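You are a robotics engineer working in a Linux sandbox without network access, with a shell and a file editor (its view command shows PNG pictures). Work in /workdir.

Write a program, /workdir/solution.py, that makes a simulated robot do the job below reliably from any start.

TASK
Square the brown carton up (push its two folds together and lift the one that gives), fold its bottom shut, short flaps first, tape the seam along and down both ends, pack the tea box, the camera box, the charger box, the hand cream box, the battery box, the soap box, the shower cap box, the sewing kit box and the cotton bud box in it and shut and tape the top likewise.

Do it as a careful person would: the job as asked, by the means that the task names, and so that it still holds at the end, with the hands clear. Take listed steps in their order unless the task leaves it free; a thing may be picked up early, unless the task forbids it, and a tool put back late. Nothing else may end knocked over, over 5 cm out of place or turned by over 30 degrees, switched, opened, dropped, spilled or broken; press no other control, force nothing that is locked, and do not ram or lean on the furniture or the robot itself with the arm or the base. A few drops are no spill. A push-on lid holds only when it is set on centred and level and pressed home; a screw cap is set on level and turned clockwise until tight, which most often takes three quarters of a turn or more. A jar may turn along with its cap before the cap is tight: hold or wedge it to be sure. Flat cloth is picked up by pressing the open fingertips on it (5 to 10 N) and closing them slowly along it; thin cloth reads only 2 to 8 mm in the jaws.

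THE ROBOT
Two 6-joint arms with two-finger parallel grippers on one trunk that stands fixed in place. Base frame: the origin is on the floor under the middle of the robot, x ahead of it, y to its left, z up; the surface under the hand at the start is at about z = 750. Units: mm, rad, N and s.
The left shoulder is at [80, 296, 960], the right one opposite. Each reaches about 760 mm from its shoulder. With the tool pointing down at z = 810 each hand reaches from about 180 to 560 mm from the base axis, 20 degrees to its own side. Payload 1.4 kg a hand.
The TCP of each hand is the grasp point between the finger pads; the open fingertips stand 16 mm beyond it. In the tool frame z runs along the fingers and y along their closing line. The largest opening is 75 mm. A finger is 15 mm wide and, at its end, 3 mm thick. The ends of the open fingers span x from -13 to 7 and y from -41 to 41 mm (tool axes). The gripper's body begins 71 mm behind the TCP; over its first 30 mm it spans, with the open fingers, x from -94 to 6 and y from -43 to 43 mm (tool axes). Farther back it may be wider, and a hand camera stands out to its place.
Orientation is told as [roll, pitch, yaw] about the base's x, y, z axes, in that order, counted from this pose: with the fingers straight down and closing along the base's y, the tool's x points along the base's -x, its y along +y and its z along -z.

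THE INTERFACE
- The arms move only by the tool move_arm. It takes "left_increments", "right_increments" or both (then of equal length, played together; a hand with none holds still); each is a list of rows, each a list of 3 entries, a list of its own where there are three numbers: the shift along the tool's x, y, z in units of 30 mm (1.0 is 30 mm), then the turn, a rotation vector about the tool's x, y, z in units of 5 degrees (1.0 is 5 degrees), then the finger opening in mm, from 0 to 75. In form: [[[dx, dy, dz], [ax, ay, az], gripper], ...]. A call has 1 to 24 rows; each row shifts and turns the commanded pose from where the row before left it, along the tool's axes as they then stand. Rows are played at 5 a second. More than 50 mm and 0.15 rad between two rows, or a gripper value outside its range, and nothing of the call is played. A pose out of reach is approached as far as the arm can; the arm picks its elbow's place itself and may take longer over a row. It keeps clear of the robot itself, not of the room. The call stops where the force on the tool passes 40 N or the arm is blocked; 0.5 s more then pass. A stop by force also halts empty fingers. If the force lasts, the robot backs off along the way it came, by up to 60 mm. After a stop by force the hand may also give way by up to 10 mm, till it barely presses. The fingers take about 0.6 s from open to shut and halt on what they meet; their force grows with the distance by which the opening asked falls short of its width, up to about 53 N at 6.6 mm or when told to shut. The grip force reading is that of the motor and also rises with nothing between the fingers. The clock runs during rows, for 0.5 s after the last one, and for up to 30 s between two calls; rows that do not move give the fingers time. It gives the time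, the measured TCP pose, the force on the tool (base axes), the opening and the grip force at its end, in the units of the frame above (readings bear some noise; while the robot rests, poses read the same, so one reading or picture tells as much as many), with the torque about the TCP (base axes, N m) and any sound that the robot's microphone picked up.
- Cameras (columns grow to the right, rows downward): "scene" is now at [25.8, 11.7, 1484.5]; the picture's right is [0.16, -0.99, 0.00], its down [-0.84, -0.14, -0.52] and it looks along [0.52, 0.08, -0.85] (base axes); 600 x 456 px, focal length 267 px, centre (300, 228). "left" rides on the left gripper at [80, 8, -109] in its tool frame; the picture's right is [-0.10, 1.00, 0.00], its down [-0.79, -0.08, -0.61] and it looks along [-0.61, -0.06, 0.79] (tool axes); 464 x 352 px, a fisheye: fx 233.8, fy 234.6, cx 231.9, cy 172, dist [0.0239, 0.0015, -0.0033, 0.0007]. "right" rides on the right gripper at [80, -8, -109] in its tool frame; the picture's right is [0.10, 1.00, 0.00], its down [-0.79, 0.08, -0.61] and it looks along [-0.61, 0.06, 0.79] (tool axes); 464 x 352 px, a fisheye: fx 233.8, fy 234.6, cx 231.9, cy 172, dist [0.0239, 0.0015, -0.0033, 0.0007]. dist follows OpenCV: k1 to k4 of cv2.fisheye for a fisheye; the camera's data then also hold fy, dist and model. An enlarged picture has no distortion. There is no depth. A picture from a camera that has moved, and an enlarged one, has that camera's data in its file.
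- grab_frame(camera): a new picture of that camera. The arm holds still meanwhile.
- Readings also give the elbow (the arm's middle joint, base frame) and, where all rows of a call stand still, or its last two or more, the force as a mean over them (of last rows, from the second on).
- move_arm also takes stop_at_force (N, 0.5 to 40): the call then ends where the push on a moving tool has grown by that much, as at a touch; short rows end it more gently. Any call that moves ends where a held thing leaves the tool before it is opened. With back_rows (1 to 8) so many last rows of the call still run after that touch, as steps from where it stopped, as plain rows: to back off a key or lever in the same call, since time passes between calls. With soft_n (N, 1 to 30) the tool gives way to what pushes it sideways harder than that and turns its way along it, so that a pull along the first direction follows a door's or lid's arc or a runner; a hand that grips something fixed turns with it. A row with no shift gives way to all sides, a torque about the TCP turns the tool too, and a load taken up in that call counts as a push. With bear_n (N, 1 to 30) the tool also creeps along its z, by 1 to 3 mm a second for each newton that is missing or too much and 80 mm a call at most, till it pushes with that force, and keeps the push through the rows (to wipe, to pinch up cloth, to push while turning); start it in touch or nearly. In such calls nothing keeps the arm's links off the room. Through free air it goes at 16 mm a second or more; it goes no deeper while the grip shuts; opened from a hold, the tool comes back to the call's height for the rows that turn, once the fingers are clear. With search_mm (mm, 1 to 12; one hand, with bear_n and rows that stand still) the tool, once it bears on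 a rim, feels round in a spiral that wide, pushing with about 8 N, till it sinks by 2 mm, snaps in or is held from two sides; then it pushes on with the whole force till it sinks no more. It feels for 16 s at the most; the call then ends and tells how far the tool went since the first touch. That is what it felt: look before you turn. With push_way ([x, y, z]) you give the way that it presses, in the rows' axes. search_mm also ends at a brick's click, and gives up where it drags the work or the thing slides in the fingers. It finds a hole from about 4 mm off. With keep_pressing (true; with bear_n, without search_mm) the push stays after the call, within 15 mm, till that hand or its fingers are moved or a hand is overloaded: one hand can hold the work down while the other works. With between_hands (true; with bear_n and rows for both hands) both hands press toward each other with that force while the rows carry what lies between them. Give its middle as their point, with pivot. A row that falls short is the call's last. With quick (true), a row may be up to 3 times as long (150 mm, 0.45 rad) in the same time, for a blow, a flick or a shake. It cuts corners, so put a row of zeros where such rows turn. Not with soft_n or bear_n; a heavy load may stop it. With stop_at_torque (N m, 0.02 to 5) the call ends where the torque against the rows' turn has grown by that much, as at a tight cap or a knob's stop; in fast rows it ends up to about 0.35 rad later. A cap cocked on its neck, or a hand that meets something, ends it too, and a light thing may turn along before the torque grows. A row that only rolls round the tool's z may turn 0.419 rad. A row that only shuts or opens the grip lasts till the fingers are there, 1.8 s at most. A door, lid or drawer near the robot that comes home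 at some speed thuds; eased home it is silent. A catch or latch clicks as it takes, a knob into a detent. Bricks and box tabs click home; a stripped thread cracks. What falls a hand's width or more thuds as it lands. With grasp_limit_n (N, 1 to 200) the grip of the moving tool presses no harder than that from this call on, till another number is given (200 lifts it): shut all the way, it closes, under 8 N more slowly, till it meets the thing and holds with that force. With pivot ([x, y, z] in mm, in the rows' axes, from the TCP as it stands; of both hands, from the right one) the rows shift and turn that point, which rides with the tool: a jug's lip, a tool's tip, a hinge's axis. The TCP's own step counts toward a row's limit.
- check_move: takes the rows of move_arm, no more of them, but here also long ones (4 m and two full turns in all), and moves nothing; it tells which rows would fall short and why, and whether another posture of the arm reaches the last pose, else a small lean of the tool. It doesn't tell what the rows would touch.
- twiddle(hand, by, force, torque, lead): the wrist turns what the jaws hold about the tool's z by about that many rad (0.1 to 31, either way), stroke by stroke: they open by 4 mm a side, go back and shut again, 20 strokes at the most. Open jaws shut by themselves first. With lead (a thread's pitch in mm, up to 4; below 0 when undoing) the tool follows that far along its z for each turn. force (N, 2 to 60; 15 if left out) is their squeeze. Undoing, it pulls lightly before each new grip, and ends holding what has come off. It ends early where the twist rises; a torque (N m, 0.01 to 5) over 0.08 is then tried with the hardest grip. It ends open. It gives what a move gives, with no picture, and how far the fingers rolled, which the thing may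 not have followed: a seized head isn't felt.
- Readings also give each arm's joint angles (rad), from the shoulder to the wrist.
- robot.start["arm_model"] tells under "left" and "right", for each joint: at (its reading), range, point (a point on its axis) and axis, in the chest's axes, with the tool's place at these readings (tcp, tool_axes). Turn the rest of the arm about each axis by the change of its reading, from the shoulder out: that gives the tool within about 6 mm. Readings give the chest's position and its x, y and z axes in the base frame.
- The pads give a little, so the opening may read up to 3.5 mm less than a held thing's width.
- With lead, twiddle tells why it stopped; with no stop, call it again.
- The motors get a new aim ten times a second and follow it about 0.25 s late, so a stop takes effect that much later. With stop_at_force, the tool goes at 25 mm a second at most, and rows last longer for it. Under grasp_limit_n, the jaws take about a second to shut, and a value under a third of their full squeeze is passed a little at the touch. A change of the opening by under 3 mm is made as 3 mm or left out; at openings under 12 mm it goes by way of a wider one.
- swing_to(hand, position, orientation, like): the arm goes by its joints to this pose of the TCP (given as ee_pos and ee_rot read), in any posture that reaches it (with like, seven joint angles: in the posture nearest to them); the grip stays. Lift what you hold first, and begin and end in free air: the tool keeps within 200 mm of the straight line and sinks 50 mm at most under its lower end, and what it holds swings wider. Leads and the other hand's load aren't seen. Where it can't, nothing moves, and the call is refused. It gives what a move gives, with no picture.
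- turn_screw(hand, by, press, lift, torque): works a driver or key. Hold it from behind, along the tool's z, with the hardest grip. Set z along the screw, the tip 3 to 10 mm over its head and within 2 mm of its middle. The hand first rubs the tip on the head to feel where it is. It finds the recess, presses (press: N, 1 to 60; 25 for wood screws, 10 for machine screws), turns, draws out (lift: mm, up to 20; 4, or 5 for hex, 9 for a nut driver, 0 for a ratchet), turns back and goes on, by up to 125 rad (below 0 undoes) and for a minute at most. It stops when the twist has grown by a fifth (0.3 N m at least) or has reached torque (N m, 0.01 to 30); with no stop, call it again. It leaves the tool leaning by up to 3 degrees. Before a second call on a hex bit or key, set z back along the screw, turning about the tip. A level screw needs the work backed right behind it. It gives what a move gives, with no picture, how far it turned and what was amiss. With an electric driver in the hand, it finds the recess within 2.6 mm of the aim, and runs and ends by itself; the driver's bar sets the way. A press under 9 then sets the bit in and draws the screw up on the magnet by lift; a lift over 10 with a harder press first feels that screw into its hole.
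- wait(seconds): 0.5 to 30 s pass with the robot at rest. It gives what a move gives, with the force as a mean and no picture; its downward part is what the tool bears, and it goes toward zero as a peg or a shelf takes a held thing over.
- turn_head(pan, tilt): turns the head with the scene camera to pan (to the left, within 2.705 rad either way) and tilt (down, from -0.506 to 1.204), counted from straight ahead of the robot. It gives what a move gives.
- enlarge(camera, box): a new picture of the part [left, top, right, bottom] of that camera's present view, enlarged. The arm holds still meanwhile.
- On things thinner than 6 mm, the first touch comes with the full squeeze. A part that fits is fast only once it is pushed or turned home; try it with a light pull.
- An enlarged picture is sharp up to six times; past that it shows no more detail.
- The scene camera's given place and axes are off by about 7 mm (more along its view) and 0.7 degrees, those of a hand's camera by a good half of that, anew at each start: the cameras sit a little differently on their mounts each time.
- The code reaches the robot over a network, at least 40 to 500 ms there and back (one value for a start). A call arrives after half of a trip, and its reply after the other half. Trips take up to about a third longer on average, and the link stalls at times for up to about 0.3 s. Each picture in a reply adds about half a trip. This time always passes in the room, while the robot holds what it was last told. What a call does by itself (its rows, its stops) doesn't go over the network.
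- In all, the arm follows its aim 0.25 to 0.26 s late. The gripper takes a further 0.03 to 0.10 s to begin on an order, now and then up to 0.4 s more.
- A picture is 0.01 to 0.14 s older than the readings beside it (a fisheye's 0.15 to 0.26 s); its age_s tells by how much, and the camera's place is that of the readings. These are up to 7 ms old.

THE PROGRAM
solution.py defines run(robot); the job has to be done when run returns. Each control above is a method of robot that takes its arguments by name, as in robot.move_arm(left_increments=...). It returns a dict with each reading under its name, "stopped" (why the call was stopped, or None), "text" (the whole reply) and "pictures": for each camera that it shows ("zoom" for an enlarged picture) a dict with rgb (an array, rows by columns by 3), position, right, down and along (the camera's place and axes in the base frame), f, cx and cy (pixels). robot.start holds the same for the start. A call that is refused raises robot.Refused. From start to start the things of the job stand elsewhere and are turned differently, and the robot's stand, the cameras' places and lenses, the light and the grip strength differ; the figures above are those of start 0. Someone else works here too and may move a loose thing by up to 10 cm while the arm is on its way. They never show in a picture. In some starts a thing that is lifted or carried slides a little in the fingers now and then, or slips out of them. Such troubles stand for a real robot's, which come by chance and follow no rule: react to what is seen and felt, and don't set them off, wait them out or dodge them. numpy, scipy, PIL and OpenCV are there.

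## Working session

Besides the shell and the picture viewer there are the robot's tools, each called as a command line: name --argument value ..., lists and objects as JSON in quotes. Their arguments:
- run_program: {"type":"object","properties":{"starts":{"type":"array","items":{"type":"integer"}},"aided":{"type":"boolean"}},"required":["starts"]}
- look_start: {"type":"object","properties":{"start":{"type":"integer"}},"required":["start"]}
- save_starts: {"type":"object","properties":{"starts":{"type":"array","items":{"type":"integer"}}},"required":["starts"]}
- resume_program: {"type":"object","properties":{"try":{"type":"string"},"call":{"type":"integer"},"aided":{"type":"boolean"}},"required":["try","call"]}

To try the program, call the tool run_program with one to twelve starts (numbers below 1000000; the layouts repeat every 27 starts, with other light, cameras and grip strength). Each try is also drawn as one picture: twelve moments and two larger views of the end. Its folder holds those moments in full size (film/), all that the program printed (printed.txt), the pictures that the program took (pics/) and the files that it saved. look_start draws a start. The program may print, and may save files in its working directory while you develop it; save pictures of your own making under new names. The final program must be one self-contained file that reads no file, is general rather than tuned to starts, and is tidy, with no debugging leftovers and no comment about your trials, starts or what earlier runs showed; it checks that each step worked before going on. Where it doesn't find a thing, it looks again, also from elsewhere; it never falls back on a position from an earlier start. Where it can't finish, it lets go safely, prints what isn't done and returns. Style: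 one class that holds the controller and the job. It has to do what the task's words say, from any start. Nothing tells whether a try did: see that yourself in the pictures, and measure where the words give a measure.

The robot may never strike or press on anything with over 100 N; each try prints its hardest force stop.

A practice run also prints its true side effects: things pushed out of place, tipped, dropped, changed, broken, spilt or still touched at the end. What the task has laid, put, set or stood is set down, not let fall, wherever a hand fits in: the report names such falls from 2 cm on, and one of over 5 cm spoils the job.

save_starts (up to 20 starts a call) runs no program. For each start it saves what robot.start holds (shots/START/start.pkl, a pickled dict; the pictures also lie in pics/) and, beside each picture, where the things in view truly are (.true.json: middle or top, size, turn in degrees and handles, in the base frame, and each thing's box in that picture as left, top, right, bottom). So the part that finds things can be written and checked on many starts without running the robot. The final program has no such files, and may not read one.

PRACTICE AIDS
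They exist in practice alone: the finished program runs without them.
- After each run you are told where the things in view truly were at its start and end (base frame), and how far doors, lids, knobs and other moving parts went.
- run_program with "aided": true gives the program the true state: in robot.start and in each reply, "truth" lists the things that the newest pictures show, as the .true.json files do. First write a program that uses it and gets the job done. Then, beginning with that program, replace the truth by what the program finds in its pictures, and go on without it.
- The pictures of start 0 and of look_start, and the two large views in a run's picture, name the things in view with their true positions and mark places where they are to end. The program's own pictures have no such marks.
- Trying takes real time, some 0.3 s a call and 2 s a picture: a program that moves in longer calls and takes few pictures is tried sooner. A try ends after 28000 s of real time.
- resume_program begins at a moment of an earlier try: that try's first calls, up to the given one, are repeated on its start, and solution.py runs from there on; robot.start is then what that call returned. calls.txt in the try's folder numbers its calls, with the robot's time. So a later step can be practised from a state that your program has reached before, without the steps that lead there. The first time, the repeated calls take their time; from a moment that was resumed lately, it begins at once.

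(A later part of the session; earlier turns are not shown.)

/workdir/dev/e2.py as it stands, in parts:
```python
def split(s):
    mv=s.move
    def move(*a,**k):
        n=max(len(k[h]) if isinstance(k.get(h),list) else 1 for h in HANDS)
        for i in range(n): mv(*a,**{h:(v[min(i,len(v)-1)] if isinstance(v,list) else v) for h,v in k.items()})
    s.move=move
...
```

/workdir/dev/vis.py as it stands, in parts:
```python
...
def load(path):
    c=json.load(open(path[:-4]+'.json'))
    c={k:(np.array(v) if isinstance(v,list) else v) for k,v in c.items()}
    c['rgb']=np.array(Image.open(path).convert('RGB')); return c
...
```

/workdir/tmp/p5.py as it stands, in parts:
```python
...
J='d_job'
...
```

run_program --starts '[1157,1158,1159,1160,1161,1162,1163,1164,1165,1166,1167,1168]'

```text
start 1157: the program ran to its end; ended at 1136 s after 636 calls; force stops 2, the hardest at 40 N; side effects: none; picture: runs/186_start1157/film.png
truly, at the start (base frame, mm): brown carton middle [365.0, -62.0, 752.0], turned -86.0 degrees; tea box middle [263.0, 210.0, 773.0], turned 19.0 degrees; brown carton inside top [321.0, -65.0, 838.0], turned -86.0 degrees; camera box middle [354.0, 284.0, 772.0], turned -94.0 degrees; charger box middle [435.0, 162.0, 767.0], turned 4.0 degrees; hand cream box middle [285.0, 132.0, 768.0], turned -176.0 degrees; battery box middle [565.0, 28.0, 764.0], turned 29.0 degrees; soap box middle [557.0, 275.0, 762.0], turned -168.0 degrees; shower cap box middle [457.0, 301.0, 762.0], turned -171.0 degrees; sewing kit box middle [356.0, 389.0, 760.0], turned -2.0 degrees; cotton bud box middle [569.0, -251.0, 761.0], turned -42.0 degrees; brown carton left bottom flap middle [273.0, -33.0, 759.0], turned to 0.0 degrees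 (shut 90.0, open 0.0); brown carton front bottom flap middle [272.0, -68.0, 752.0], turned to 0.0 degrees (shut 90.0, open 0.0); brown carton left wall middle [363.0, -27.0, 759.0], turned to 2.0 degrees (shut 90.0, open 0.0); brown carton back bottom flap middle [283.0, -237.0, 762.0], turned to 0.0 degrees (shut 90.0, open 0.0); brown carton left top flap middle [453.0, -21.0, 759.0], turned to 0.0 degrees (shut 90.0, open 0.0)
truly, at the end (base frame, mm): brown carton middle [529.0, -127.0, 802.0], turned -62.0 degrees; cotton bud box middle [430.0, -201.0, 820.0], turned -61.0 degrees; brown carton back top flap middle [415.0, -191.0, 853.0], turned to 90.2 degrees (shut 90.0, open 0.0); brown carton back wall middle [377.0, -211.0, 802.0], turned to 91.4 degrees (shut 90.0, open 0.0); brown carton right top flap middle [488.0, -239.0, 849.0], turned to 90.0 degrees (shut 90.0, open 0.0); blue tape gun middle [394.0, -424.0, 779.0], turned -4.0 degrees; brown carton right wall middle [509.0, -277.0, 802.0], turned to 88.6 degrees (shut 90.0, open 0.0); brown carton front top flap middle [490.0, -147.0, 853.0], turned to 90.3 degrees (shut 90.0, open 0.0); brown carton left top flap middle [417.0, -99.0, 849.0], turned to 90.0 degrees (shut 90.0, open 0.0); brown carton left wall middle [396.0, -61.0, 802.0], turned to 88.6 degrees (shut 90.0, open 0.0); brown carton left bottom flap middle [417.0, -99.0, 755.0], turned to 89.7 degrees (shut 90.0, open 0.0)
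truly, parts that move: brown carton left bottom flap turns from 90 (shut) to 0 (open) degrees: 0 at the start, -2.5 to 110.7 on the way, 89.7 at the end; brown carton front bottom flap turns from 90 (shut) to 0 (open) degrees: 0 at the start, -1.5 to 90.2 on the way, 90.1 at the end; brown carton left wall turns from 90 (shut) to 0 (open) degrees: 2 at the start, 2 to 122.3 on the way, 88.6 at the end; brown carton back bottom flap turns from 90 (shut) to 0 (open) degrees: 0 at the start, -1.5 to 90.3 on the way, 90 at the end; brown carton left top flap turns from 90 (shut) to 0 (open) degrees: 0 at the start, -38.8 to 101.1 on the way, 90 at the end; brown carton back wall turns from 90 (shut) to 0 (open) degrees: 178 at the start, 57.7 to 178 on the way, 91.4 at the end; brown carton back top flap turns from 90 (shut) to 0 (open) degrees: 0 at the start, -11.7 to 90.3 on the way, 90.2 at the end; brown carton front top flap turns from 90 (shut) to 0 (open) degrees: 0 at the start, -0.1 to 90.3 on the way, 90.3 at the end
The carton is packed and taped.

start 1158: the program ran to its end; ended at 1460 s after 707 calls; force stops 0; side effects: none; picture: runs/186_start1158/film.png
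truly, at the start (base frame, mm): tea box middle [413.0, 332.0, 773.0], turned 5.0 degrees; brown carton inside top [393.0, 41.0, 838.0], turned -93.0 degrees; camera box middle [359.0, 435.0, 772.0], turned 169.0 degrees; charger box middle [443.0, 225.0, 767.0], turned -83.0 degrees; hand cream box middle [557.0, 316.0, 768.0], turned -51.0 degrees; battery box middle [664.0, 123.0, 764.0], turned 40.0 degrees; soap box middle [354.0, 220.0, 762.0], turned -152.0 degrees; shower cap box middle [543.0, 217.0, 762.0], turned -125.0 degrees; sewing kit box middle [630.0, 225.0, 760.0], turned -39.0 degrees; cotton bud box middle [670.0, 32.0, 761.0], turned 120.0 degrees; brown carton left bottom flap middle [350.0, 79.0, 759.0], turned to 0.0 degrees (shut 90.0, open 0.0); blue tape gun middle [508.0, -330.0, 779.0], turned 20.0 degrees; brown carton right bottom flap middle [339.0, -161.0, 755.0], turned to -0.0 degrees (shut 90.0, open 0.0); brown carton front bottom flap middle [344.0, 44.0, 752.0], turned to 0.0 degrees (shut 90.0, open 0.0); brown carton back bottom flap middle [336.0, -126.0, 762.0], turned to 0.0 degrees (shut 90.0, open 0.0); brown carton left wall middle [440.0, 74.0, 759.0], turned to 2.0 degrees (shut 90.0, open 0.0)
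truly, at the end (base frame, mm): brown carton middle [523.0, -103.0, 802.0], turned -58.0 degrees; cotton bud box middle [433.0, -186.0, 821.0], turned 123.0 degrees; brown carton back top flap middle [414.0, -176.0, 853.0], turned to 90.2 degrees (shut 90.0, open 0.0); brown carton back wall middle [378.0, -199.0, 802.0], turned to 90.9 degrees (shut 90.0, open 0.0); brown carton right top flap middle [492.0, -218.0, 849.0], turned to 90.0 degrees (shut 90.0, open 0.0); brown carton right wall middle [516.0, -254.0, 802.0], turned to 89.1 degrees (shut 90.0, open 0.0); brown carton front top flap middle [486.0, -127.0, 853.0], turned to 90.3 degrees (shut 90.0, open 0.0); brown carton left top flap middle [408.0, -84.0, 849.0], turned to 90.0 degrees (shut 90.0, open 0.0); blue tape gun middle [506.0, -336.0, 779.0], turned 20.0 degrees; brown carton left wall middle [385.0, -48.0, 802.0], turned to 89.1 degrees (shut 90.0, open 0.0)
truly, parts that move: brown carton left bottom flap turns from 90 (shut) to 0 (open) degrees: 0 at the start, -2 to 100.3 on the way, 89.7 at the end; brown carton right bottom flap turns from 90 (shut) to 0 (open) degrees: -0 at the start, -0 to 90 on the way, 89.7 at the end; brown carton front bottom flap turns from 90 (shut) to 0 (open) degrees: 0 at the start, -1.5 to 90.3 on the way, 90.1 at the end; brown carton back bottom flap turns from 90 (shut) to 0 (open) degrees: 0 at the start, 0 to 90.3 on the way, 90 at the end; brown carton left wall turns from 90 (shut) to 0 (open) degrees: 2 at the start, 2 to 124 on the way, 89.1 at the end; brown carton back wall turns from 90 (shut) to 0 (open) degrees: 178 at the start, 56 to 178 on the way, 90.9 at the end; brown carton back top flap turns from 90 (shut) to 0 (open) degrees: 0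 at the start, -8.3 to 90.3 on the way, 90.2 at the end; brown carton left top flap turns from 90 (shut) to 0 (open) degrees: 0 at the start, -39.1 to 101.1 on the way, 90 at the end
The carton is packed and taped.

start 1159: the program ran to its end; ended at 1379 s after 700 calls; force stops 0; side effects: none; picture: runs/186_start1159/film.png
truly, at the start (base frame, mm): brown carton middle [330.0, 36.0, 752.0], turned -92.0 degrees; tea box middle [360.0, 404.0, 773.0], turned 20.0 degrees; brown carton inside top [285.0, 37.0, 838.0], turned -92.0 degrees; camera box middle [540.0, 139.0, 772.0], turned 159.0 degrees; charger box middle [299.0, 236.0, 767.0], turned 112.0 degrees; hand cream box middle [437.0, 200.0, 768.0], turned -50.0 degrees; battery box middle [600.0, -40.0, 764.0], turned 23.0 degrees; soap box middle [502.0, 405.0, 762.0], turned -55.0 degrees; shower cap box middle [542.0, 232.0, 762.0], turned -24.0 degrees; sewing kit box middle [462.0, 317.0, 760.0], turned -41.0 degrees; cotton bud box middle [544.0, -159.0, 761.0], turned 104.0 degrees; brown carton front bottom flap middle [236.0, 38.0, 752.0], turned to 0.0 degrees (shut 90.0, open 0.0); brown carton back bottom flap middle [231.0, -131.0, 762.0], turned to 0.0 degrees (shut 90.0, open 0.0); brown carton left bottom flap middle [241.0, 73.0, 759.0], turned to 0.0 degrees (shut 90.0, open 0.0); brown carton back wall middle [325.0, -134.0, 762.0], turned to 178.0 degrees (shut 90.0, open 0.0); brown carton left wall middle [331.0, 71.0, 759.0], turned to 2.0 degrees (shut 90.0, open 0.0)
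truly, at the end (base frame, mm): brown carton middle [521.0, -69.0, 802.0], turned -57.0 degrees; cotton bud box middle [442.0, -177.0, 822.0], turned -54.0 degrees; brown carton back top flap middle [416.0, -146.0, 853.0], turned to 89.8 degrees (shut 90.0, open 0.0); blue tape gun middle [404.0, -341.0, 779.0], turned 13.0 degrees; brown carton back wall middle [380.0, -169.0, 802.0], turned to 92.2 degrees (shut 90.0, open 0.0); brown carton right top flap middle [492.0, -185.0, 849.0], turned to 90.0 degrees (shut 90.0, open 0.0); brown carton right wall middle [517.0, -221.0, 802.0], turned to 87.8 degrees (shut 90.0, open 0.0); brown carton front top flap middle [485.0, -92.0, 853.0], turned to 90.3 degrees (shut 90.0, open 0.0); brown carton left top flap middle [408.0, -52.0, 849.0], turned to 90.0 degrees (shut 90.0, open 0.0); brown carton left wall middle [383.0, -17.0, 802.0], turned to 87.8 degrees (shut 90.0, open 0.0); brown carton front bottom flap middle [485.0, -92.0, 752.0], turned to 90.0 degrees (shut 90.0, open 0.0)
truly, parts that move: brown carton front bottom flap turns from 90 (shut) to 0 (open) degrees: 0 at the start, -2.1 to 90.3 on the way, 90 at the end; brown carton back bottom flap turns from 90 (shut) to 0 (open) degrees: 0 at the start, -0.2 to 90.3 on the way, 90 at the end; brown carton left bottom flap turns from 90 (shut) to 0 (open) degrees: 0 at the start, -2.8 to 102.9 on the way, 89.7 at the end; brown carton back wall turns from 90 (shut) to 0 (open) degrees: 178 at the start, 56.3 to 178 on the way, 92.2 at the end; brown carton left wall turns from 90 (shut) to 0 (open) degrees: 2 at the start, 2 to 123.7 on the way, 87.8 at the end; brown carton back top flap turns from 90 (shut) to 0 (open) degrees: 0 at the start, -7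 to 89.8 on the way, 89.8 at the end; brown carton left top flap turns from 90 (shut) to 0 (open) degrees: 0 at the start, -42.8 to 101.1 on the way, 90 at the end; brown carton front top flap turns from 90 (shut) to 0 (open) degrees: 0 at the start, -0.1 to 90.3 on the way, 90.3 at the end
The carton is packed and taped.

start 1160: the program ran to its end; ended at 1643 s after 798 calls; force stops 0; side effects: none; picture: runs/186_start1160/film.png
truly, at the start (base frame, mm): tea box middle [595.0, 316.0, 773.0], turned -145.0 degrees; brown carton inside top [448.0, -107.0, 838.0], turned -85.0 degrees; camera box middle [490.0, 209.0, 772.0], turned -94.0 degrees; charger box middle [465.0, 292.0, 767.0], turned -3.0 degrees; hand cream box middle [517.0, 127.0, 768.0], turned 164.0 degrees; battery box middle [672.0, 154.0, 764.0], turned -59.0 degrees; soap box middle [418.0, 131.0, 762.0], turned 0.0 degrees; shower cap box middle [706.0, -89.0, 762.0], turned -38.0 degrees; sewing kit box middle [613.0, 62.0, 760.0], turned -128.0 degrees; cotton bud box middle [713.0, -225.0, 761.0], turned 88.0 degrees; brown carton left bottom flap middle [400.0, -76.0, 759.0], turned to 0.0 degrees (shut 90.0, open 0.0); brown carton front bottom flap middle [399.0, -111.0, 752.0], turned to 0.0 degrees (shut 90.0, open 0.0); brown carton left wall middle [490.0, -68.0, 759.0], turned to 2.0 degrees (shut 90.0, open 0.0); brown carton back bottom flap middle [414.0, -280.0, 762.0], turned to 0.0 degrees (shut 90.0, open 0.0); brown carton back wall middle [508.0, -272.0, 762.0], turned to 178.0 degrees (shut 90.0, open 0.0); brown carton left top flap middle [579.0, -60.0, 759.0], turned to 0.0 degrees (shut 90.0, open 0.0)
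truly, at the end (base frame, mm): brown carton middle [513.0, -100.0, 802.0], turned -55.0 degrees; cotton bud box middle [420.0, -192.0, 821.0], turned 123.0 degrees; brown carton back top flap middle [409.0, -177.0, 853.0], turned to 90.2 degrees (shut 90.0, open 0.0); brown carton back wall middle [373.0, -202.0, 802.0], turned to 91.6 degrees (shut 90.0, open 0.0); brown carton right top flap middle [487.0, -216.0, 849.0], turned to 90.0 degrees (shut 90.0, open 0.0); brown carton left top flap middle [399.0, -85.0, 849.0], turned to 90.0 degrees (shut 90.0, open 0.0); brown carton right wall middle [512.0, -251.0, 802.0], turned to 88.4 degrees (shut 90.0, open 0.0); brown carton front top flap middle [478.0, -124.0, 853.0], turned to 90.3 degrees (shut 90.0, open 0.0); brown carton left wall middle [374.0, -51.0, 802.0], turned to 88.4 degrees (shut 90.0, open 0.0); blue tape gun middle [588.0, -477.0, 779.0], turned 16.0 degrees
truly, parts that move: brown carton left bottom flap turns from 90 (shut) to 0 (open) degrees: 0 at the start, -2.4 to 102.8 on the way, 89.7 at the end; brown carton front bottom flap turns from 90 (shut) to 0 (open) degrees: 0 at the start, -1.5 to 90.3 on the way, 90.1 at the end; brown carton left wall turns from 90 (shut) to 0 (open) degrees: 2 at the start, 2 to 122.7 on the way, 88.4 at the end; brown carton back bottom flap turns from 90 (shut) to 0 (open) degrees: 0 at the start, -0.3 to 90.3 on the way, 90 at the end; brown carton back wall turns from 90 (shut) to 0 (open) degrees: 178 at the start, 57.3 to 178 on the way, 91.6 at the end; brown carton left top flap turns from 90 (shut) to 0 (open) degrees: 0 at the start, -39.8 to 99.6 on the way, 90 at the end; brown carton back top flap turns from 90 (shut) to 0 (open) degrees: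 0 at the start, -7.6 to 90.3 on the way, 90.2 at the end; brown carton front top flap turns from 90 (shut) to 0 (open) degrees: 0 at the start, -1 to 90.3 on the way, 90.3 at the end
The carton is packed and taped.

start 1161: the program ran to its end; ended at 1428 s after 715 calls; force stops 0; side effects: none; picture: runs/186_start1161/film.png
truly, at the start (base frame, mm): brown carton middle [375.0, -38.0, 752.0], turned -78.0 degrees; tea box middle [364.0, 145.0, 773.0], turned -100.0 degrees; brown carton inside top [331.0, -47.0, 838.0], turned -78.0 degrees; camera box middle [471.0, 197.0, 772.0], turned -64.0 degrees; charger box middle [549.0, 111.0, 767.0], turned 169.0 degrees; hand cream box middle [350.0, 265.0, 768.0], turned 124.0 degrees; battery box middle [646.0, 132.0, 764.0], turned 36.0 degrees; soap box middle [647.0, 229.0, 762.0], turned 177.0 degrees; shower cap box middle [362.0, 346.0, 762.0], turned -168.0 degrees; sewing kit box middle [495.0, 290.0, 760.0], turned 75.0 degrees; cotton bud box middle [628.0, -119.0, 761.0], turned -148.0 degrees; brown carton left bottom flap middle [279.0, -22.0, 759.0], turned to 0.0 degrees (shut 90.0, open 0.0); brown carton front bottom flap middle [283.0, -57.0, 752.0], turned to 0.0 degrees (shut 90.0, open 0.0); brown carton left wall middle [367.0, -4.0, 759.0], turned to 2.0 degrees (shut 90.0, open 0.0); brown carton back bottom flap middle [317.0, -223.0, 762.0], turned to 0.0 degrees (shut 90.0, open 0.0); brown carton left top flap middle [456.0, 14.0, 759.0], turned to 0.0 degrees (shut 90.0, open 0.0)
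truly, at the end (base frame, mm): brown carton middle [532.0, -99.0, 802.0], turned -60.0 degrees; cotton bud box middle [435.0, -179.0, 821.0], turned -59.0 degrees; brown carton back top flap middle [422.0, -169.0, 853.0], turned to 90.2 degrees (shut 90.0, open 0.0); brown carton back wall middle [385.0, -191.0, 802.0], turned to 92.0 degrees (shut 90.0, open 0.0); brown carton right top flap middle [497.0, -213.0, 849.0], turned to 90.0 degrees (shut 90.0, open 0.0); brown carton right wall middle [519.0, -250.0, 802.0], turned to 88.0 degrees (shut 90.0, open 0.0); brown carton front top flap middle [495.0, -120.0, 853.0], turned to 90.3 degrees (shut 90.0, open 0.0); brown carton left top flap middle [420.0, -76.0, 849.0], turned to 90.0 degrees (shut 90.0, open 0.0); blue tape gun middle [552.0, -351.0, 779.0], turned 0.0 degrees; brown carton left wall middle [397.0, -39.0, 802.0], turned to 88.0 degrees (shut 90.0, open 0.0)
truly, parts that move: brown carton left bottom flap turns from 90 (shut) to 0 (open) degrees: 0 at the start, -2.2 to 107.4 on the way, 89.7 at the end; brown carton front bottom flap turns from 90 (shut) to 0 (open) degrees: 0 at the start, -1.5 to 90.1 on the way, 90 at the end; brown carton left wall turns from 90 (shut) to 0 (open) degrees: 2 at the start, 2 to 119 on the way, 88 at the end; brown carton back bottom flap turns from 90 (shut) to 0 (open) degrees: 0 at the start, -1.5 to 90.3 on the way, 90 at the end; brown carton left top flap turns from 90 (shut) to 0 (open) degrees: 0 at the start, -38.5 to 100.9 on the way, 90 at the end; brown carton back wall turns from 90 (shut) to 0 (open) degrees: 178 at the start, 61 to 178 on the way, 92 at the end; brown carton back top flap turns from 90 (shut) to 0 (open) degrees: 0 at the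 start, -10.1 to 90.3 on the way, 90.2 at the end; brown carton front top flap turns from 90 (shut) to 0 (open) degrees: 0 at the start, -1.2 to 90.3 on the way, 90.3 at the end
The carton is packed and taped.

start 1162: the program ran to its end; ended at 1344 s after 762 calls; force stops 0; side effects: none; picture: runs/186_start1162/film.png
truly, at the start (base frame, mm): brown carton middle [470.0, -60.0, 752.0], turned -90.0 degrees; tea box middle [409.0, 318.0, 773.0], turned -147.0 degrees; brown carton inside top [425.0, -60.0, 838.0], turned -90.0 degrees; camera box middle [517.0, 304.0, 772.0], turned 94.0 degrees; charger box middle [616.0, 211.0, 767.0], turned -134.0 degrees; hand cream box middle [540.0, 130.0, 768.0], turned -87.0 degrees; battery box middle [711.0, -104.0, 764.0], turned -3.0 degrees; soap box middle [449.0, 214.0, 762.0], turned 11.0 degrees; shower cap box middle [713.0, 95.0, 762.0], turned -14.0 degrees; sewing kit box middle [340.0, 221.0, 760.0], turned 140.0 degrees; cotton bud box middle [660.0, -239.0, 761.0], turned 65.0 degrees; brown carton left bottom flap middle [380.0, -25.0, 759.0], turned to 0.0 degrees (shut 90.0, open 0.0); blue tape gun middle [488.0, -461.0, 779.0], turned 2.0 degrees; brown carton back bottom flap middle [376.0, -230.0, 762.0], turned to 0.0 degrees (shut 90.0, open 0.0); brown carton left wall middle [470.0, -25.0, 759.0], turned to 2.0 degrees (shut 90.0, open 0.0); brown carton front bottom flap middle [376.0, -60.0, 752.0], turned to 0.0 degrees (shut 90.0, open 0.0)
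truly, at the end (base frame, mm): brown carton middle [511.0, -98.0, 802.0], turned -57.0 degrees; cotton bud box middle [423.0, -189.0, 821.0], turned -55.0 degrees; brown carton back top flap middle [406.0, -175.0, 853.0], turned to 89.8 degrees (shut 90.0, open 0.0); brown carton back wall middle [370.0, -199.0, 802.0], turned to 92.2 degrees (shut 90.0, open 0.0); brown carton right top flap middle [482.0, -215.0, 849.0], turned to 90.0 degrees (shut 90.0, open 0.0); brown carton right wall middle [507.0, -251.0, 802.0], turned to 87.8 degrees (shut 90.0, open 0.0); brown carton front top flap middle [475.0, -122.0, 853.0], turned to 90.3 degrees (shut 90.0, open 0.0); brown carton left top flap middle [399.0, -82.0, 849.0], turned to 90.0 degrees (shut 90.0, open 0.0); blue tape gun middle [494.0, -468.0, 779.0], turned 2.0 degrees; brown carton left wall middle [374.0, -47.0, 802.0], turned to 87.8 degrees (shut 90.0, open 0.0)
truly, parts that move: brown carton left bottom flap turns from 90 (shut) to 0 (open) degrees: 0 at the start, -2.5 to 107.5 on the way, 89.7 at the end; brown carton back bottom flap turns from 90 (shut) to 0 (open) degrees: 0 at the start, 0 to 90.3 on the way, 90 at the end; brown carton left wall turns from 90 (shut) to 0 (open) degrees: 2 at the start, 2 to 120.9 on the way, 87.8 at the end; brown carton front bottom flap turns from 90 (shut) to 0 (open) degrees: 0 at the start, -1.5 to 89.9 on the way, 89.8 at the end; brown carton back wall turns from 90 (shut) to 0 (open) degrees: 178 at the start, 59.1 to 178 on the way, 92.2 at the end; brown carton back top flap turns from 90 (shut) to 0 (open) degrees: 0 at the start, -7.6 to 89.8 on the way, 89.8 at the end; brown carton left top flap turns from 90 (shut) to 0 (open) degrees: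 0 at the start, -42.3 to 101.2 on the way, 90 at the end; brown carton front top flap turns from 90 (shut) to 0 (open) degrees: 0 at the start, -0.4 to 90.3 on the way, 90.3 at the end
The carton is packed and taped.

start 1163: the program ran to its end; ended at 1389 s after 790 calls; force stops 1, the hardest at 40 N; side effects: none; picture: runs/186_start1163/film.png
truly, at the start (base frame, mm): tea box middle [472.0, 274.0, 773.0], turned 117.0 degrees; brown carton inside top [455.0, -137.0, 838.0], turned -83.0 degrees; camera box middle [668.0, 70.0, 772.0], turned 149.0 degrees; charger box middle [589.0, 296.0, 767.0], turned -136.0 degrees; hand cream box middle [507.0, 61.0, 768.0], turned 39.0 degrees; battery box middle [697.0, -161.0, 764.0], turned -80.0 degrees; soap box middle [404.0, 134.0, 762.0], turned -99.0 degrees; shower cap box middle [693.0, -30.0, 762.0], turned 91.0 degrees; sewing kit box middle [715.0, 159.0, 760.0], turned 148.0 degrees; cotton bud box middle [731.0, -290.0, 761.0], turned -51.0 degrees; brown carton left bottom flap middle [406.0, -108.0, 759.0], turned to 0.0 degrees (shut 90.0, open 0.0); brown carton front bottom flap middle [406.0, -143.0, 752.0], turned to 0.0 degrees (shut 90.0, open 0.0); brown carton back bottom flap middle [428.0, -311.0, 762.0], turned to 0.0 degrees (shut 90.0, open 0.0); brown carton left wall middle [495.0, -96.0, 759.0], turned to 2.0 degrees (shut 90.0, open 0.0); brown carton back wall middle [521.0, -300.0, 762.0], turned to 178.0 degrees (shut 90.0, open 0.0); brown carton left top flap middle [584.0, -85.0, 759.0], turned to 0.0 degrees (shut 90.0, open 0.0)
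truly, at the end (base frame, mm): brown carton middle [539.0, -119.0, 802.0], turned -59.0 degrees; cotton bud box middle [444.0, -199.0, 821.0], turned -59.0 degrees; brown carton back top flap middle [428.0, -188.0, 853.0], turned to 90.0 degrees (shut 90.0, open 0.0); brown carton back wall middle [391.0, -210.0, 802.0], turned to 91.1 degrees (shut 90.0, open 0.0); brown carton right top flap middle [504.0, -232.0, 849.0], turned to 90.0 degrees (shut 90.0, open 0.0); brown carton left top flap middle [425.0, -96.0, 849.0], turned to 90.0 degrees (shut 90.0, open 0.0); brown carton right wall middle [527.0, -269.0, 802.0], turned to 88.9 degrees (shut 90.0, open 0.0); brown carton front top flap middle [502.0, -141.0, 853.0], turned to 90.3 degrees (shut 90.0, open 0.0); brown carton left wall middle [403.0, -59.0, 802.0], turned to 88.9 degrees (shut 90.0, open 0.0); blue tape gun middle [587.0, -489.0, 779.0], turned 21.0 degrees
truly, parts that move: brown carton left bottom flap turns from 90 (shut) to 0 (open) degrees: 0 at the start, -2.4 to 102.1 on the way, 89.7 at the end; brown carton front bottom flap turns from 90 (shut) to 0 (open) degrees: 0 at the start, -1.5 to 90 on the way, 89.9 at the end; brown carton back bottom flap turns from 90 (shut) to 0 (open) degrees: 0 at the start, -1.7 to 90.3 on the way, 90 at the end; brown carton left wall turns from 90 (shut) to 0 (open) degrees: 2 at the start, 2 to 120.2 on the way, 88.9 at the end; brown carton back wall turns from 90 (shut) to 0 (open) degrees: 178 at the start, 59.8 to 178 on the way, 91.1 at the end; brown carton left top flap turns from 90 (shut) to 0 (open) degrees: 0 at the start, -40.6 to 100.6 on the way, 90 at the end; brown carton front top flap turns from 90 (shut) to 0 (open) degrees: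 0 at the start, -1.6 to 90.3 on the way, 90.3 at the end; brown carton back top flap turns from 90 (shut) to 0 (open) degrees: 0 at the start, -7.6 to 90 on the way, 90 at the end
The carton is packed and taped.

start 1164: the program ran to its end; ended at 1336 s after 754 calls; force stops 0; side effects: none; picture: runs/186_start1164/film.png
truly, at the start (base frame, mm): tea box middle [506.0, 286.0, 773.0], turned -179.0 degrees; brown carton inside top [412.0, -115.0, 838.0], turned -102.0 degrees; camera box middle [460.0, 153.0, 772.0], turned 124.0 degrees; charger box middle [417.0, 258.0, 767.0], turned 179.0 degrees; hand cream box middle [543.0, 70.0, 768.0], turned -103.0 degrees; battery box middle [681.0, -39.0, 764.0], turned -83.0 degrees; soap box middle [344.0, 119.0, 762.0], turned -110.0 degrees; shower cap box middle [693.0, 107.0, 762.0], turned -89.0 degrees; sewing kit box middle [451.0, 62.0, 760.0], turned -100.0 degrees; cotton bud box middle [677.0, -156.0, 761.0], turned -143.0 degrees; brown carton front bottom flap middle [364.0, -104.0, 752.0], turned to 0.0 degrees (shut 90.0, open 0.0); brown carton back bottom flap middle [329.0, -271.0, 762.0], turned to 0.0 degrees (shut 90.0, open 0.0); brown carton left bottom flap middle [375.0, -71.0, 759.0], turned to 0.0 degrees (shut 90.0, open 0.0); brown carton back wall middle [421.0, -290.0, 762.0], turned to 178.0 degrees (shut 90.0, open 0.0); brown carton left wall middle [463.0, -89.0, 759.0], turned to 2.0 degrees (shut 90.0, open 0.0); brown carton front top flap middle [548.0, -143.0, 752.0], turned to 0.0 degrees (shut 90.0, open 0.0)
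truly, at the end (base frame, mm): brown carton middle [521.0, -101.0, 802.0], turned -56.0 degrees; cotton bud box middle [448.0, -211.0, 822.0], turned 126.0 degrees; brown carton back top flap middle [415.0, -178.0, 853.0], turned to 90.2 degrees (shut 90.0, open 0.0); brown carton back wall middle [379.0, -202.0, 802.0], turned to 92.1 degrees (shut 90.0, open 0.0); brown carton right top flap middle [492.0, -218.0, 849.0], turned to 90.0 degrees (shut 90.0, open 0.0); brown carton right wall middle [517.0, -253.0, 802.0], turned to 87.9 degrees (shut 90.0, open 0.0); brown carton left top flap middle [408.0, -85.0, 849.0], turned to 90.0 degrees (shut 90.0, open 0.0); brown carton front top flap middle [485.0, -125.0, 853.0], turned to 90.3 degrees (shut 90.0, open 0.0); brown carton left wall middle [382.0, -50.0, 802.0], turned to 87.9 degrees (shut 90.0, open 0.0); blue tape gun middle [522.0, -486.0, 779.0], turned -16.0 degrees
truly, parts that move: brown carton front bottom flap turns from 90 (shut) to 0 (open) degrees: 0 at the start, -1.5 to 90.3 on the way, 90.1 at the end; brown carton back bottom flap turns from 90 (shut) to 0 (open) degrees: 0 at the start, 0 to 90.3 on the way, 90 at the end; brown carton left bottom flap turns from 90 (shut) to 0 (open) degrees: 0 at the start, -2 to 103.5 on the way, 89.7 at the end; brown carton back wall turns from 90 (shut) to 0 (open) degrees: 178 at the start, 58 to 178 on the way, 92.1 at the end; brown carton left wall turns from 90 (shut) to 0 (open) degrees: 2 at the start, 2 to 122 on the way, 87.9 at the end; brown carton front top flap turns from 90 (shut) to 0 (open) degrees: 0 at the start, -0.6 to 90.3 on the way, 90.3 at the end; brown carton back top flap turns from 90 (shut) to 0 (open) degrees: 0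 at the start, -7.6 to 90.3 on the way, 90.2 at the end; brown carton left top flap turns from 90 (shut) to 0 (open) degrees: 0 at the start, -40.1 to 99.2 on the way, 90 at the end
The carton is packed and taped.

start 1165: the program ran to its end; ended at 1526 s after 788 calls; force stops 0; side effects: none; picture: runs/186_start1165/film.png
truly, at the start (base frame, mm): brown carton middle [325.0, -192.0, 752.0], turned -133.0 degrees; tea box middle [503.0, 205.0, 773.0], turned 114.0 degrees; brown carton inside top [293.0, -162.0, 838.0], turned -133.0 degrees; camera box middle [426.0, 61.0, 772.0], turned 149.0 degrees; charger box middle [469.0, -40.0, 767.0], turned -59.0 degrees; hand cream box middle [606.0, -175.0, 768.0], turned -141.0 degrees; battery box middle [466.0, -313.0, 764.0], turned -17.0 degrees; soap box middle [534.0, 76.0, 762.0], turned -106.0 degrees; shower cap box middle [559.0, -244.0, 762.0], turned -135.0 degrees; sewing kit box middle [600.0, -15.0, 760.0], turned -98.0 degrees; cotton bud box middle [384.0, -407.0, 761.0], turned 65.0 degrees; brown carton back top flap middle [278.0, -381.0, 762.0], turned to 0.0 degrees (shut 90.0, open 0.0); brown carton back wall middle [210.0, -317.0, 762.0], turned to 178.0 degrees (shut 90.0, open 0.0); brown carton front top flap middle [394.0, -256.0, 752.0], turned to 0.0 degrees (shut 90.0, open 0.0); brown carton left top flap middle [415.0, -228.0, 759.0], turned to 0.0 degrees (shut 90.0, open 0.0); brown carton left wall middle [349.0, -167.0, 759.0], turned to 2.0 degrees (shut 90.0, open 0.0)
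truly, at the end (base frame, mm): brown carton middle [539.0, -105.0, 802.0], turned -62.0 degrees; tea box middle [463.0, -86.0, 780.0], turned 118.0 degrees; brown carton back top flap middle [427.0, -173.0, 853.0], turned to 89.8 degrees (shut 90.0, open 0.0); brown carton back wall middle [389.0, -193.0, 802.0], turned to 92.2 degrees (shut 90.0, open 0.0); brown carton right top flap middle [499.0, -219.0, 849.0], turned to 90.0 degrees (shut 90.0, open 0.0); brown carton right wall middle [521.0, -257.0, 802.0], turned to 87.8 degrees (shut 90.0, open 0.0); carton leaflet middle [548.0, -453.0, 883.0], turned -136.0 degrees; brown carton front top flap middle [500.0, -126.0, 853.0], turned to 90.3 degrees (shut 90.0, open 0.0); brown carton left top flap middle [428.0, -79.0, 849.0], turned to 90.0 degrees (shut 90.0, open 0.0); brown carton left wall middle [406.0, -42.0, 802.0], turned to 87.8 degrees (shut 90.0, open 0.0); brown carton left bottom flap middle [428.0, -79.0, 755.0], turned to 89.7 degrees (shut 90.0, open 0.0); blue tape gun middle [84.0, -565.0, 779.0], turned -20.0 degrees
truly, parts that move: brown carton back top flap turns from 90 (shut) to 0 (open) degrees: 0 at the start, -9.7 to 89.8 on the way, 89.8 at the end; brown carton back wall turns from 90 (shut) to 0 (open) degrees: 178 at the start, 57.3 to 178 on the way, 92.2 at the end; brown carton front top flap turns from 90 (shut) to 0 (open) degrees: 0 at the start, -0.8 to 90.3 on the way, 90.3 at the end; brown carton left top flap turns from 90 (shut) to 0 (open) degrees: 0 at the start, -39.3 to 101.1 on the way, 90 at the end; brown carton left wall turns from 90 (shut) to 0 (open) degrees: 2 at the start, 2 to 122.7 on the way, 87.8 at the end; brown carton back bottom flap turns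 from 90 (shut) to 0 (open) degrees: 0 at the start, -1.5 to 90.3 on the way, 90 at the end; brown carton left bottom flap turns from 90 (shut) to 0 (open) degrees: 0 at the start, -2.4 to 107.5 on the way, 89.7 at the end; brown carton front bottom flap turns from 90 (shut) to 0 (open) degrees: 0 at the start, -1.5 to 90 on the way, 90 at the end
The carton is packed and taped.

start 1166: the program ran to its end; ended at 1463 s after 845 calls; force stops 0; side effects: none; picture: runs/186_start1166/film.png
truly, at the start (base frame, mm): tea box middle [450.0, 295.0, 773.0], turned 16.0 degrees; brown carton inside top [475.0, -110.0, 838.0], turned -90.0 degrees; camera box middle [707.0, 6.0, 772.0], turned 1.0 degrees; charger box middle [509.0, 62.0, 767.0], turned 10.0 degrees; hand cream box middle [760.0, 132.0, 768.0], turned 138.0 degrees; battery box middle [719.0, -132.0, 764.0], turned 14.0 degrees; soap box middle [669.0, 229.0, 762.0], turned 69.0 degrees; shower cap box middle [549.0, 205.0, 762.0], turned 172.0 degrees; sewing kit box middle [412.0, 80.0, 760.0], turned 104.0 degrees; cotton bud box middle [737.0, -273.0, 761.0], turned -125.0 degrees; brown carton front bottom flap middle [426.0, -110.0, 752.0], turned to 0.0 degrees (shut 90.0, open 0.0); brown carton left bottom flap middle [430.0, -75.0, 759.0], turned to 0.0 degrees (shut 90.0, open 0.0); brown carton back bottom flap middle [426.0, -280.0, 762.0], turned to 0.0 degrees (shut 90.0, open 0.0); brown carton left wall middle [520.0, -75.0, 759.0], turned to 2.0 degrees (shut 90.0, open 0.0); brown carton back wall middle [520.0, -280.0, 762.0], turned to 178.0 degrees (shut 90.0, open 0.0); brown carton left top flap middle [610.0, -75.0, 759.0], turned to 0.0 degrees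 (shut 90.0, open 0.0)
truly, at the end (base frame, mm): brown carton middle [527.0, -123.0, 802.0], turned -62.0 degrees; cotton bud box middle [427.0, -196.0, 820.0], turned 117.0 degrees; brown carton back top flap middle [414.0, -188.0, 853.0], turned to 90.1 degrees (shut 90.0, open 0.0); brown carton back wall middle [375.0, -208.0, 802.0], turned to 91.6 degrees (shut 90.0, open 0.0); brown carton right top flap middle [487.0, -236.0, 849.0], turned to 90.0 degrees (shut 90.0, open 0.0); brown carton right wall middle [508.0, -274.0, 802.0], turned to 88.4 degrees (shut 90.0, open 0.0); brown carton front top flap middle [489.0, -143.0, 853.0], turned to 90.3 degrees (shut 90.0, open 0.0); brown carton left top flap middle [416.0, -95.0, 849.0], turned to 90.0 degrees (shut 90.0, open 0.0); blue tape gun middle [511.0, -453.0, 779.0], turned 5.0 degrees; brown carton left wall middle [394.0, -58.0, 802.0], turned to 88.4 degrees (shut 90.0, open 0.0); brown carton left bottom flap middle [416.0, -95.0, 755.0], turned to 89.7 degrees (shut 90.0, open 0.0); brown carton front bottom flap middle [489.0, -143.0, 752.0], turned to 90.0 degrees (shut 90.0, open 0.0)
truly, parts that move: brown carton front bottom flap turns from 90 (shut) to 0 (open) degrees: 0 at the start, -1.5 to 90.3 on the way, 90 at the end; brown carton left bottom flap turns from 90 (shut) to 0 (open) degrees: 0 at the start, -2 to 110.5 on the way, 89.7 at the end; brown carton back bottom flap turns from 90 (shut) to 0 (open) degrees: 0 at the start, -1.5 to 90.3 on the way, 90 at the end; brown carton left wall turns from 90 (shut) to 0 (open) degrees: 2 at the start, 2 to 119.4 on the way, 88.4 at the end; brown carton back wall turns from 90 (shut) to 0 (open) degrees: 178 at the start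, 60.6 to 178 on the way, 91.6 at the end; brown carton left top flap turns from 90 (shut) to 0 (open) degrees: 0 at the start, -38.8 to 101.4 on the way, 90 at the end; brown carton back top flap turns from 90 (shut) to 0 (open) degrees: 0 at the start, -9.4 to 90.2 on the way, 90.1 at the end; brown carton front top flap turns from 90 (shut) to 0 (open) degrees: 0 at the start, -0.3 to 90.3 on the way, 90.3 at the end
The carton is packed and taped.

start 1167: the program ran to its end; ended at 1351 s after 779 calls; force stops 0; side effects: none; picture: runs/186_start1167/film.png
truly, at the start (base frame, mm): brown carton middle [481.0, -19.0, 752.0], turned -75.0 degrees; tea box middle [408.0, 187.0, 773.0], turned -88.0 degrees; brown carton inside top [438.0, -30.0, 838.0], turned -75.0 degrees; camera box middle [494.0, 248.0, 772.0], turned 115.0 degrees; charger box middle [591.0, 389.0, 767.0], turned -106.0 degrees; hand cream box middle [679.0, 227.0, 768.0], turned -80.0 degrees; battery box middle [754.0, 67.0, 764.0], turned 21.0 degrees; soap box middle [476.0, 374.0, 762.0], turned -136.0 degrees; shower cap box middle [659.0, 105.0, 762.0], turned 69.0 degrees; sewing kit box middle [587.0, 192.0, 760.0], turned 10.0 degrees; cotton bud box middle [718.0, -39.0, 761.0], turned -66.0 degrees; brown carton left bottom flap middle [385.0, -7.0, 759.0], turned to 0.0 degrees (shut 90.0, open 0.0); brown carton front bottom flap middle [390.0, -42.0, 752.0], turned to 0.0 degrees (shut 90.0, open 0.0); brown carton back bottom flap middle [433.0, -207.0, 762.0], turned to 0.0 degrees (shut 90.0, open 0.0); brown carton left wall middle [472.0, 15.0, 759.0], turned to 2.0 degrees (shut 90.0, open 0.0); brown carton back wall middle [524.0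, -183.0, 762.0], turned to 178.0 degrees (shut 90.0, open 0.0)
truly, at the end (base frame, mm): brown carton middle [534.0, -106.0, 802.0], turned -60.0 degrees; cotton bud box middle [443.0, -190.0, 821.0], turned -55.0 degrees; brown carton back top flap middle [424.0, -177.0, 853.0], turned to 90.3 degrees (shut 90.0, open 0.0); brown carton back wall middle [387.0, -198.0, 802.0], turned to 92.2 degrees (shut 90.0, open 0.0); brown carton right top flap middle [498.0, -221.0, 849.0], turned to 90.0 degrees (shut 90.0, open 0.0); brown carton right wall middle [521.0, -258.0, 802.0], turned to 87.8 degrees (shut 90.0, open 0.0); brown carton front top flap middle [497.0, -128.0, 853.0], turned to 90.3 degrees (shut 90.0, open 0.0); brown carton left top flap middle [422.0, -83.0, 849.0], turned to 90.0 degrees (shut 90.0, open 0.0); brown carton left wall middle [399.0, -47.0, 802.0], turned to 87.8 degrees (shut 90.0, open 0.0); blue tape gun middle [570.0, -410.0, 779.0], turned 9.0 degrees; brown carton left bottom flap middle [422.0, -83.0, 755.0], turned to 89.7 degrees (shut 90.0, open 0.0); brown carton front bottom flap middle [497.0, -128.0, 752.0], turned to 90.0 degrees (shut 90.0, open 0.0)
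truly, parts that move: brown carton left bottom flap turns from 90 (shut) to 0 (open) degrees: 0 at the start, -2.2 to 106.8 on the way, 89.7 at the end; brown carton front bottom flap turns from 90 (shut) to 0 (open) degrees: 0 at the start, -1.5 to 90.2 on the way, 90 at the end; brown carton back bottom flap turns from 90 (shut) to 0 (open) degrees: 0 at the start, -0.2 to 90.3 on the way, 90 at the end; brown carton left wall turns from 90 (shut) to 0 (open) degrees: 2 at the start, 2 to 123.7 on the way, 87.8 at the end; brown carton back wall turns from 90 (shut) to 0 (open) degrees: 178 at the start, 56.3 to 178 on the way, 92.2 at the end; brown carton left top flap turns from 90 (shut) to 0 (open) degrees: 0 at the start, -40.1 to 101.1 on the way, 90 at the end; brown carton front top flap turns from 90 (shut) to 0 (open) degrees: 0 at the start, -0.6 to 90.3 on the way, 90.3 at the end; brown carton back top flap turns from 90 (shut) to 0 (open) degrees: 0 at the start, -8.5 to 90.3 on the way, 90.3 at the end
The carton is packed and taped.

start 1168: the program ran to its end; ended at 1278 s after 681 calls; force stops 0; side effects: none; picture: runs/186_start1168/film.png
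truly, at the start (base frame, mm): brown carton middle [377.0, 15.0, 752.0], turned -93.0 degrees; tea box middle [345.0, 465.0, 773.0], turned 89.0 degrees; brown carton inside top [332.0, 18.0, 838.0], turned -93.0 degrees; camera box middle [368.0, 332.0, 772.0], turned 51.0 degrees; charger box middle [317.0, 197.0, 767.0], turned 23.0 degrees; hand cream box middle [516.0, 265.0, 768.0], turned -16.0 degrees; battery box middle [578.0, 1.0, 764.0], turned 157.0 degrees; soap box middle [460.0, 199.0, 762.0], turned -177.0 degrees; shower cap box middle [604.0, -104.0, 762.0], turned -87.0 degrees; sewing kit box middle [513.0, 354.0, 760.0], turned -74.0 degrees; cotton bud box middle [579.0, 162.0, 761.0], turned 39.0 degrees; blue tape gun middle [471.0, -357.0, 779.0], turned -19.0 degrees; brown carton right bottom flap middle [275.0, -184.0, 755.0], turned to -0.0 degrees (shut 90.0, open 0.0); brown carton right wall middle [365.0, -190.0, 755.0], turned to 2.0 degrees (shut 90.0, open 0.0); brown carton back bottom flap middle [273.0, -149.0, 762.0], turned to 0.0 degrees (shut 90.0, open 0.0); brown carton back wall middle [367.0, -154.0, 762.0], turned to 178.0 degrees (shut 90.0, open 0.0)
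truly, at the end (base frame, mm): brown carton middle [514.0, -104.0, 802.0], turned -56.0 degrees; cotton bud box middle [435.0, -205.0, 822.0], turned -52.0 degrees; brown carton back top flap middle [409.0, -181.0, 853.0], turned to 90.1 degrees (shut 90.0, open 0.0); brown carton back wall middle [373.0, -205.0, 802.0], turned to 92.2 degrees (shut 90.0, open 0.0); brown carton right top flap middle [485.0, -221.0, 849.0], turned to 90.0 degrees (shut 90.0, open 0.0); brown carton right wall middle [511.0, -256.0, 802.0], turned to 87.8 degrees (shut 90.0, open 0.0); brown carton left top flap middle [401.0, -88.0, 849.0], turned to 90.0 degrees (shut 90.0, open 0.0); brown carton front top flap middle [478.0, -128.0, 853.0], turned to 90.3 degrees (shut 90.0, open 0.0); blue tape gun middle [480.0, -361.0, 779.0], turned -19.0 degrees; brown carton left wall middle [376.0, -53.0, 802.0], turned to 87.8 degrees (shut 90.0, open 0.0)
truly, parts that move: brown carton right bottom flap turns from 90 (shut) to 0 (open) degrees: -0 at the start, -1.2 to 90 on the way, 89.7 at the end; brown carton right wall turns from 90 (shut) to 0 (open) degrees: 2 at the start, 2 to 88.1 on the way, 87.8 at the end; brown carton back bottom flap turns from 90 (shut) to 0 (open) degrees: 0 at the start, 0 to 90.3 on the way, 90 at the end; brown carton back wall turns from 90 (shut) to 0 (open) degrees: 178 at the start, 56.6 to 178 on the way, 92.2 at the end; brown carton left bottom flap turns from 90 (shut) to 0 (open) degrees: 0 at the start, -3.1 to 104 on the way, 89.7 at the end; brown carton left wall turns from 90 (shut) to 0 (open) degrees: 2 at the start, 2 to 123.4 on the way, 87.8 at the end; brown carton left top flap turns from 90 (shut) to 0 (open) degrees: 0 at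 the start, -41.1 to 99.5 on the way, 90 at the end; brown carton front top flap turns from 90 (shut) to 0 (open) degrees: 0 at the start, -1.2 to 90.3 on the way, 90.3 at the end
The carton is packed and taped.
```

```bash
cd /workdir && cat > tmp/verify.py <<'E'
import glob,sys,json,cv2,numpy as np
rows=[]
for d in sorted(glob.glob(f'runs/{sys.argv[1]}_*')):
    fs=sorted(glob.glob(d+'/pics/*.png'),key=lambda f:int(f.split('/')[-1].split('_')[0]))
    kind=[f.split('_')[-1][:-4] for f in fs]; J=[json.load(open(f[:-3]+'json')) for f in fs]
    ends=[i for i in range(2,len(fs)) if kind[i]=='right' and kind[i-1]==kind[i-2]=='zoom' and J[i]['along'][1]>0.55 and J[i]['position'][2]>990
          and int(fs[i-1].split('/')[-1].split('_')[0])-int(fs[i-2].split('/')[-1].split('_')[0])==1 and J[i]['position'][0]>330]
    print(d[-4:],[fs[i].split('/')[-1] for i in ends])
    ims=[]
    for i in ends[0],ends[-1]:
        ims.append(cv2.resize(cv2.imread(fs[i-1]),(184,140),interpolation=cv2.INTER_AREA))
        ims.append(cv2.resize(cv2.imread(fs[i])[130:282,132:332][::-1,::-1],(184,140)))
    r=(255*(np.hstack(ims)/255.)**.7).astype(np.uint8); cv2.putText(r,d[-4:],(2,12),0,.45,(0,255,255)); rows.append(r)
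cv2.imwrite('tmp/a.png',np.vstack([np.hstack(rows[i:i+2]) for i in range(0,len(rows),2)]))
E
python3 tmp/verify.py 186; grep -h -v "move_arm$\|grab_frame$\|enlarge$\|wait$\|turn_head$" runs/186_*/calls.txt | cut -d' ' -f4- | cut -c1-150 | sort | uniq -c | head
```

```text
1157 ['313_right.png']
1158 ['295_right.png', '751_right.png']
1159 ['334_right.png', '745_right.png']
1160 ['410_right.png', '848_right.png']
1161 ['324_right.png', '762_right.png']
1162 ['371_right.png', '809_right.png']
1163 ['434_right.png', '835_right.png']
1164 ['390_right.png', '797_right.png']
1165 ['424_right.png', '835_right.png']
1166 ['478_right.png']
1167 ['393_right.png', '826_right.png']
1168 ['341_right.png', '726_right.png']
      8 swing_to
```

```bash
cd /workdir && sed -i "s/J\[i\]\['along'\]\[1\]>0.55 and J\[i\]\['position'\]\[2\]>990/J[i]['along'][1]>0.4 and J[i]['position'][2]>950/" tmp/verify.py && python3 tmp/verify.py 186 | tr '\n' ' '
```

```text
1157 ['313_right.png', '680_right.png'] 1158 ['295_right.png', '751_right.png'] 1159 ['334_right.png', '745_right.png'] 1160 ['410_right.png', '848_right.png'] 1161 ['324_right.png', '762_right.png'] 1162 ['371_right.png', '809_right.png'] 1163 ['434_right.png', '835_right.png'] 1164 ['390_right.png', '797_right.png'] 1165 ['424_right.png', '835_right.png'] 1166 ['478_right.png', '893_right.png'] 1167 ['393_right.png', '826_right.png'] 1168 ['341_right.png', '726_right.png'] 
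```

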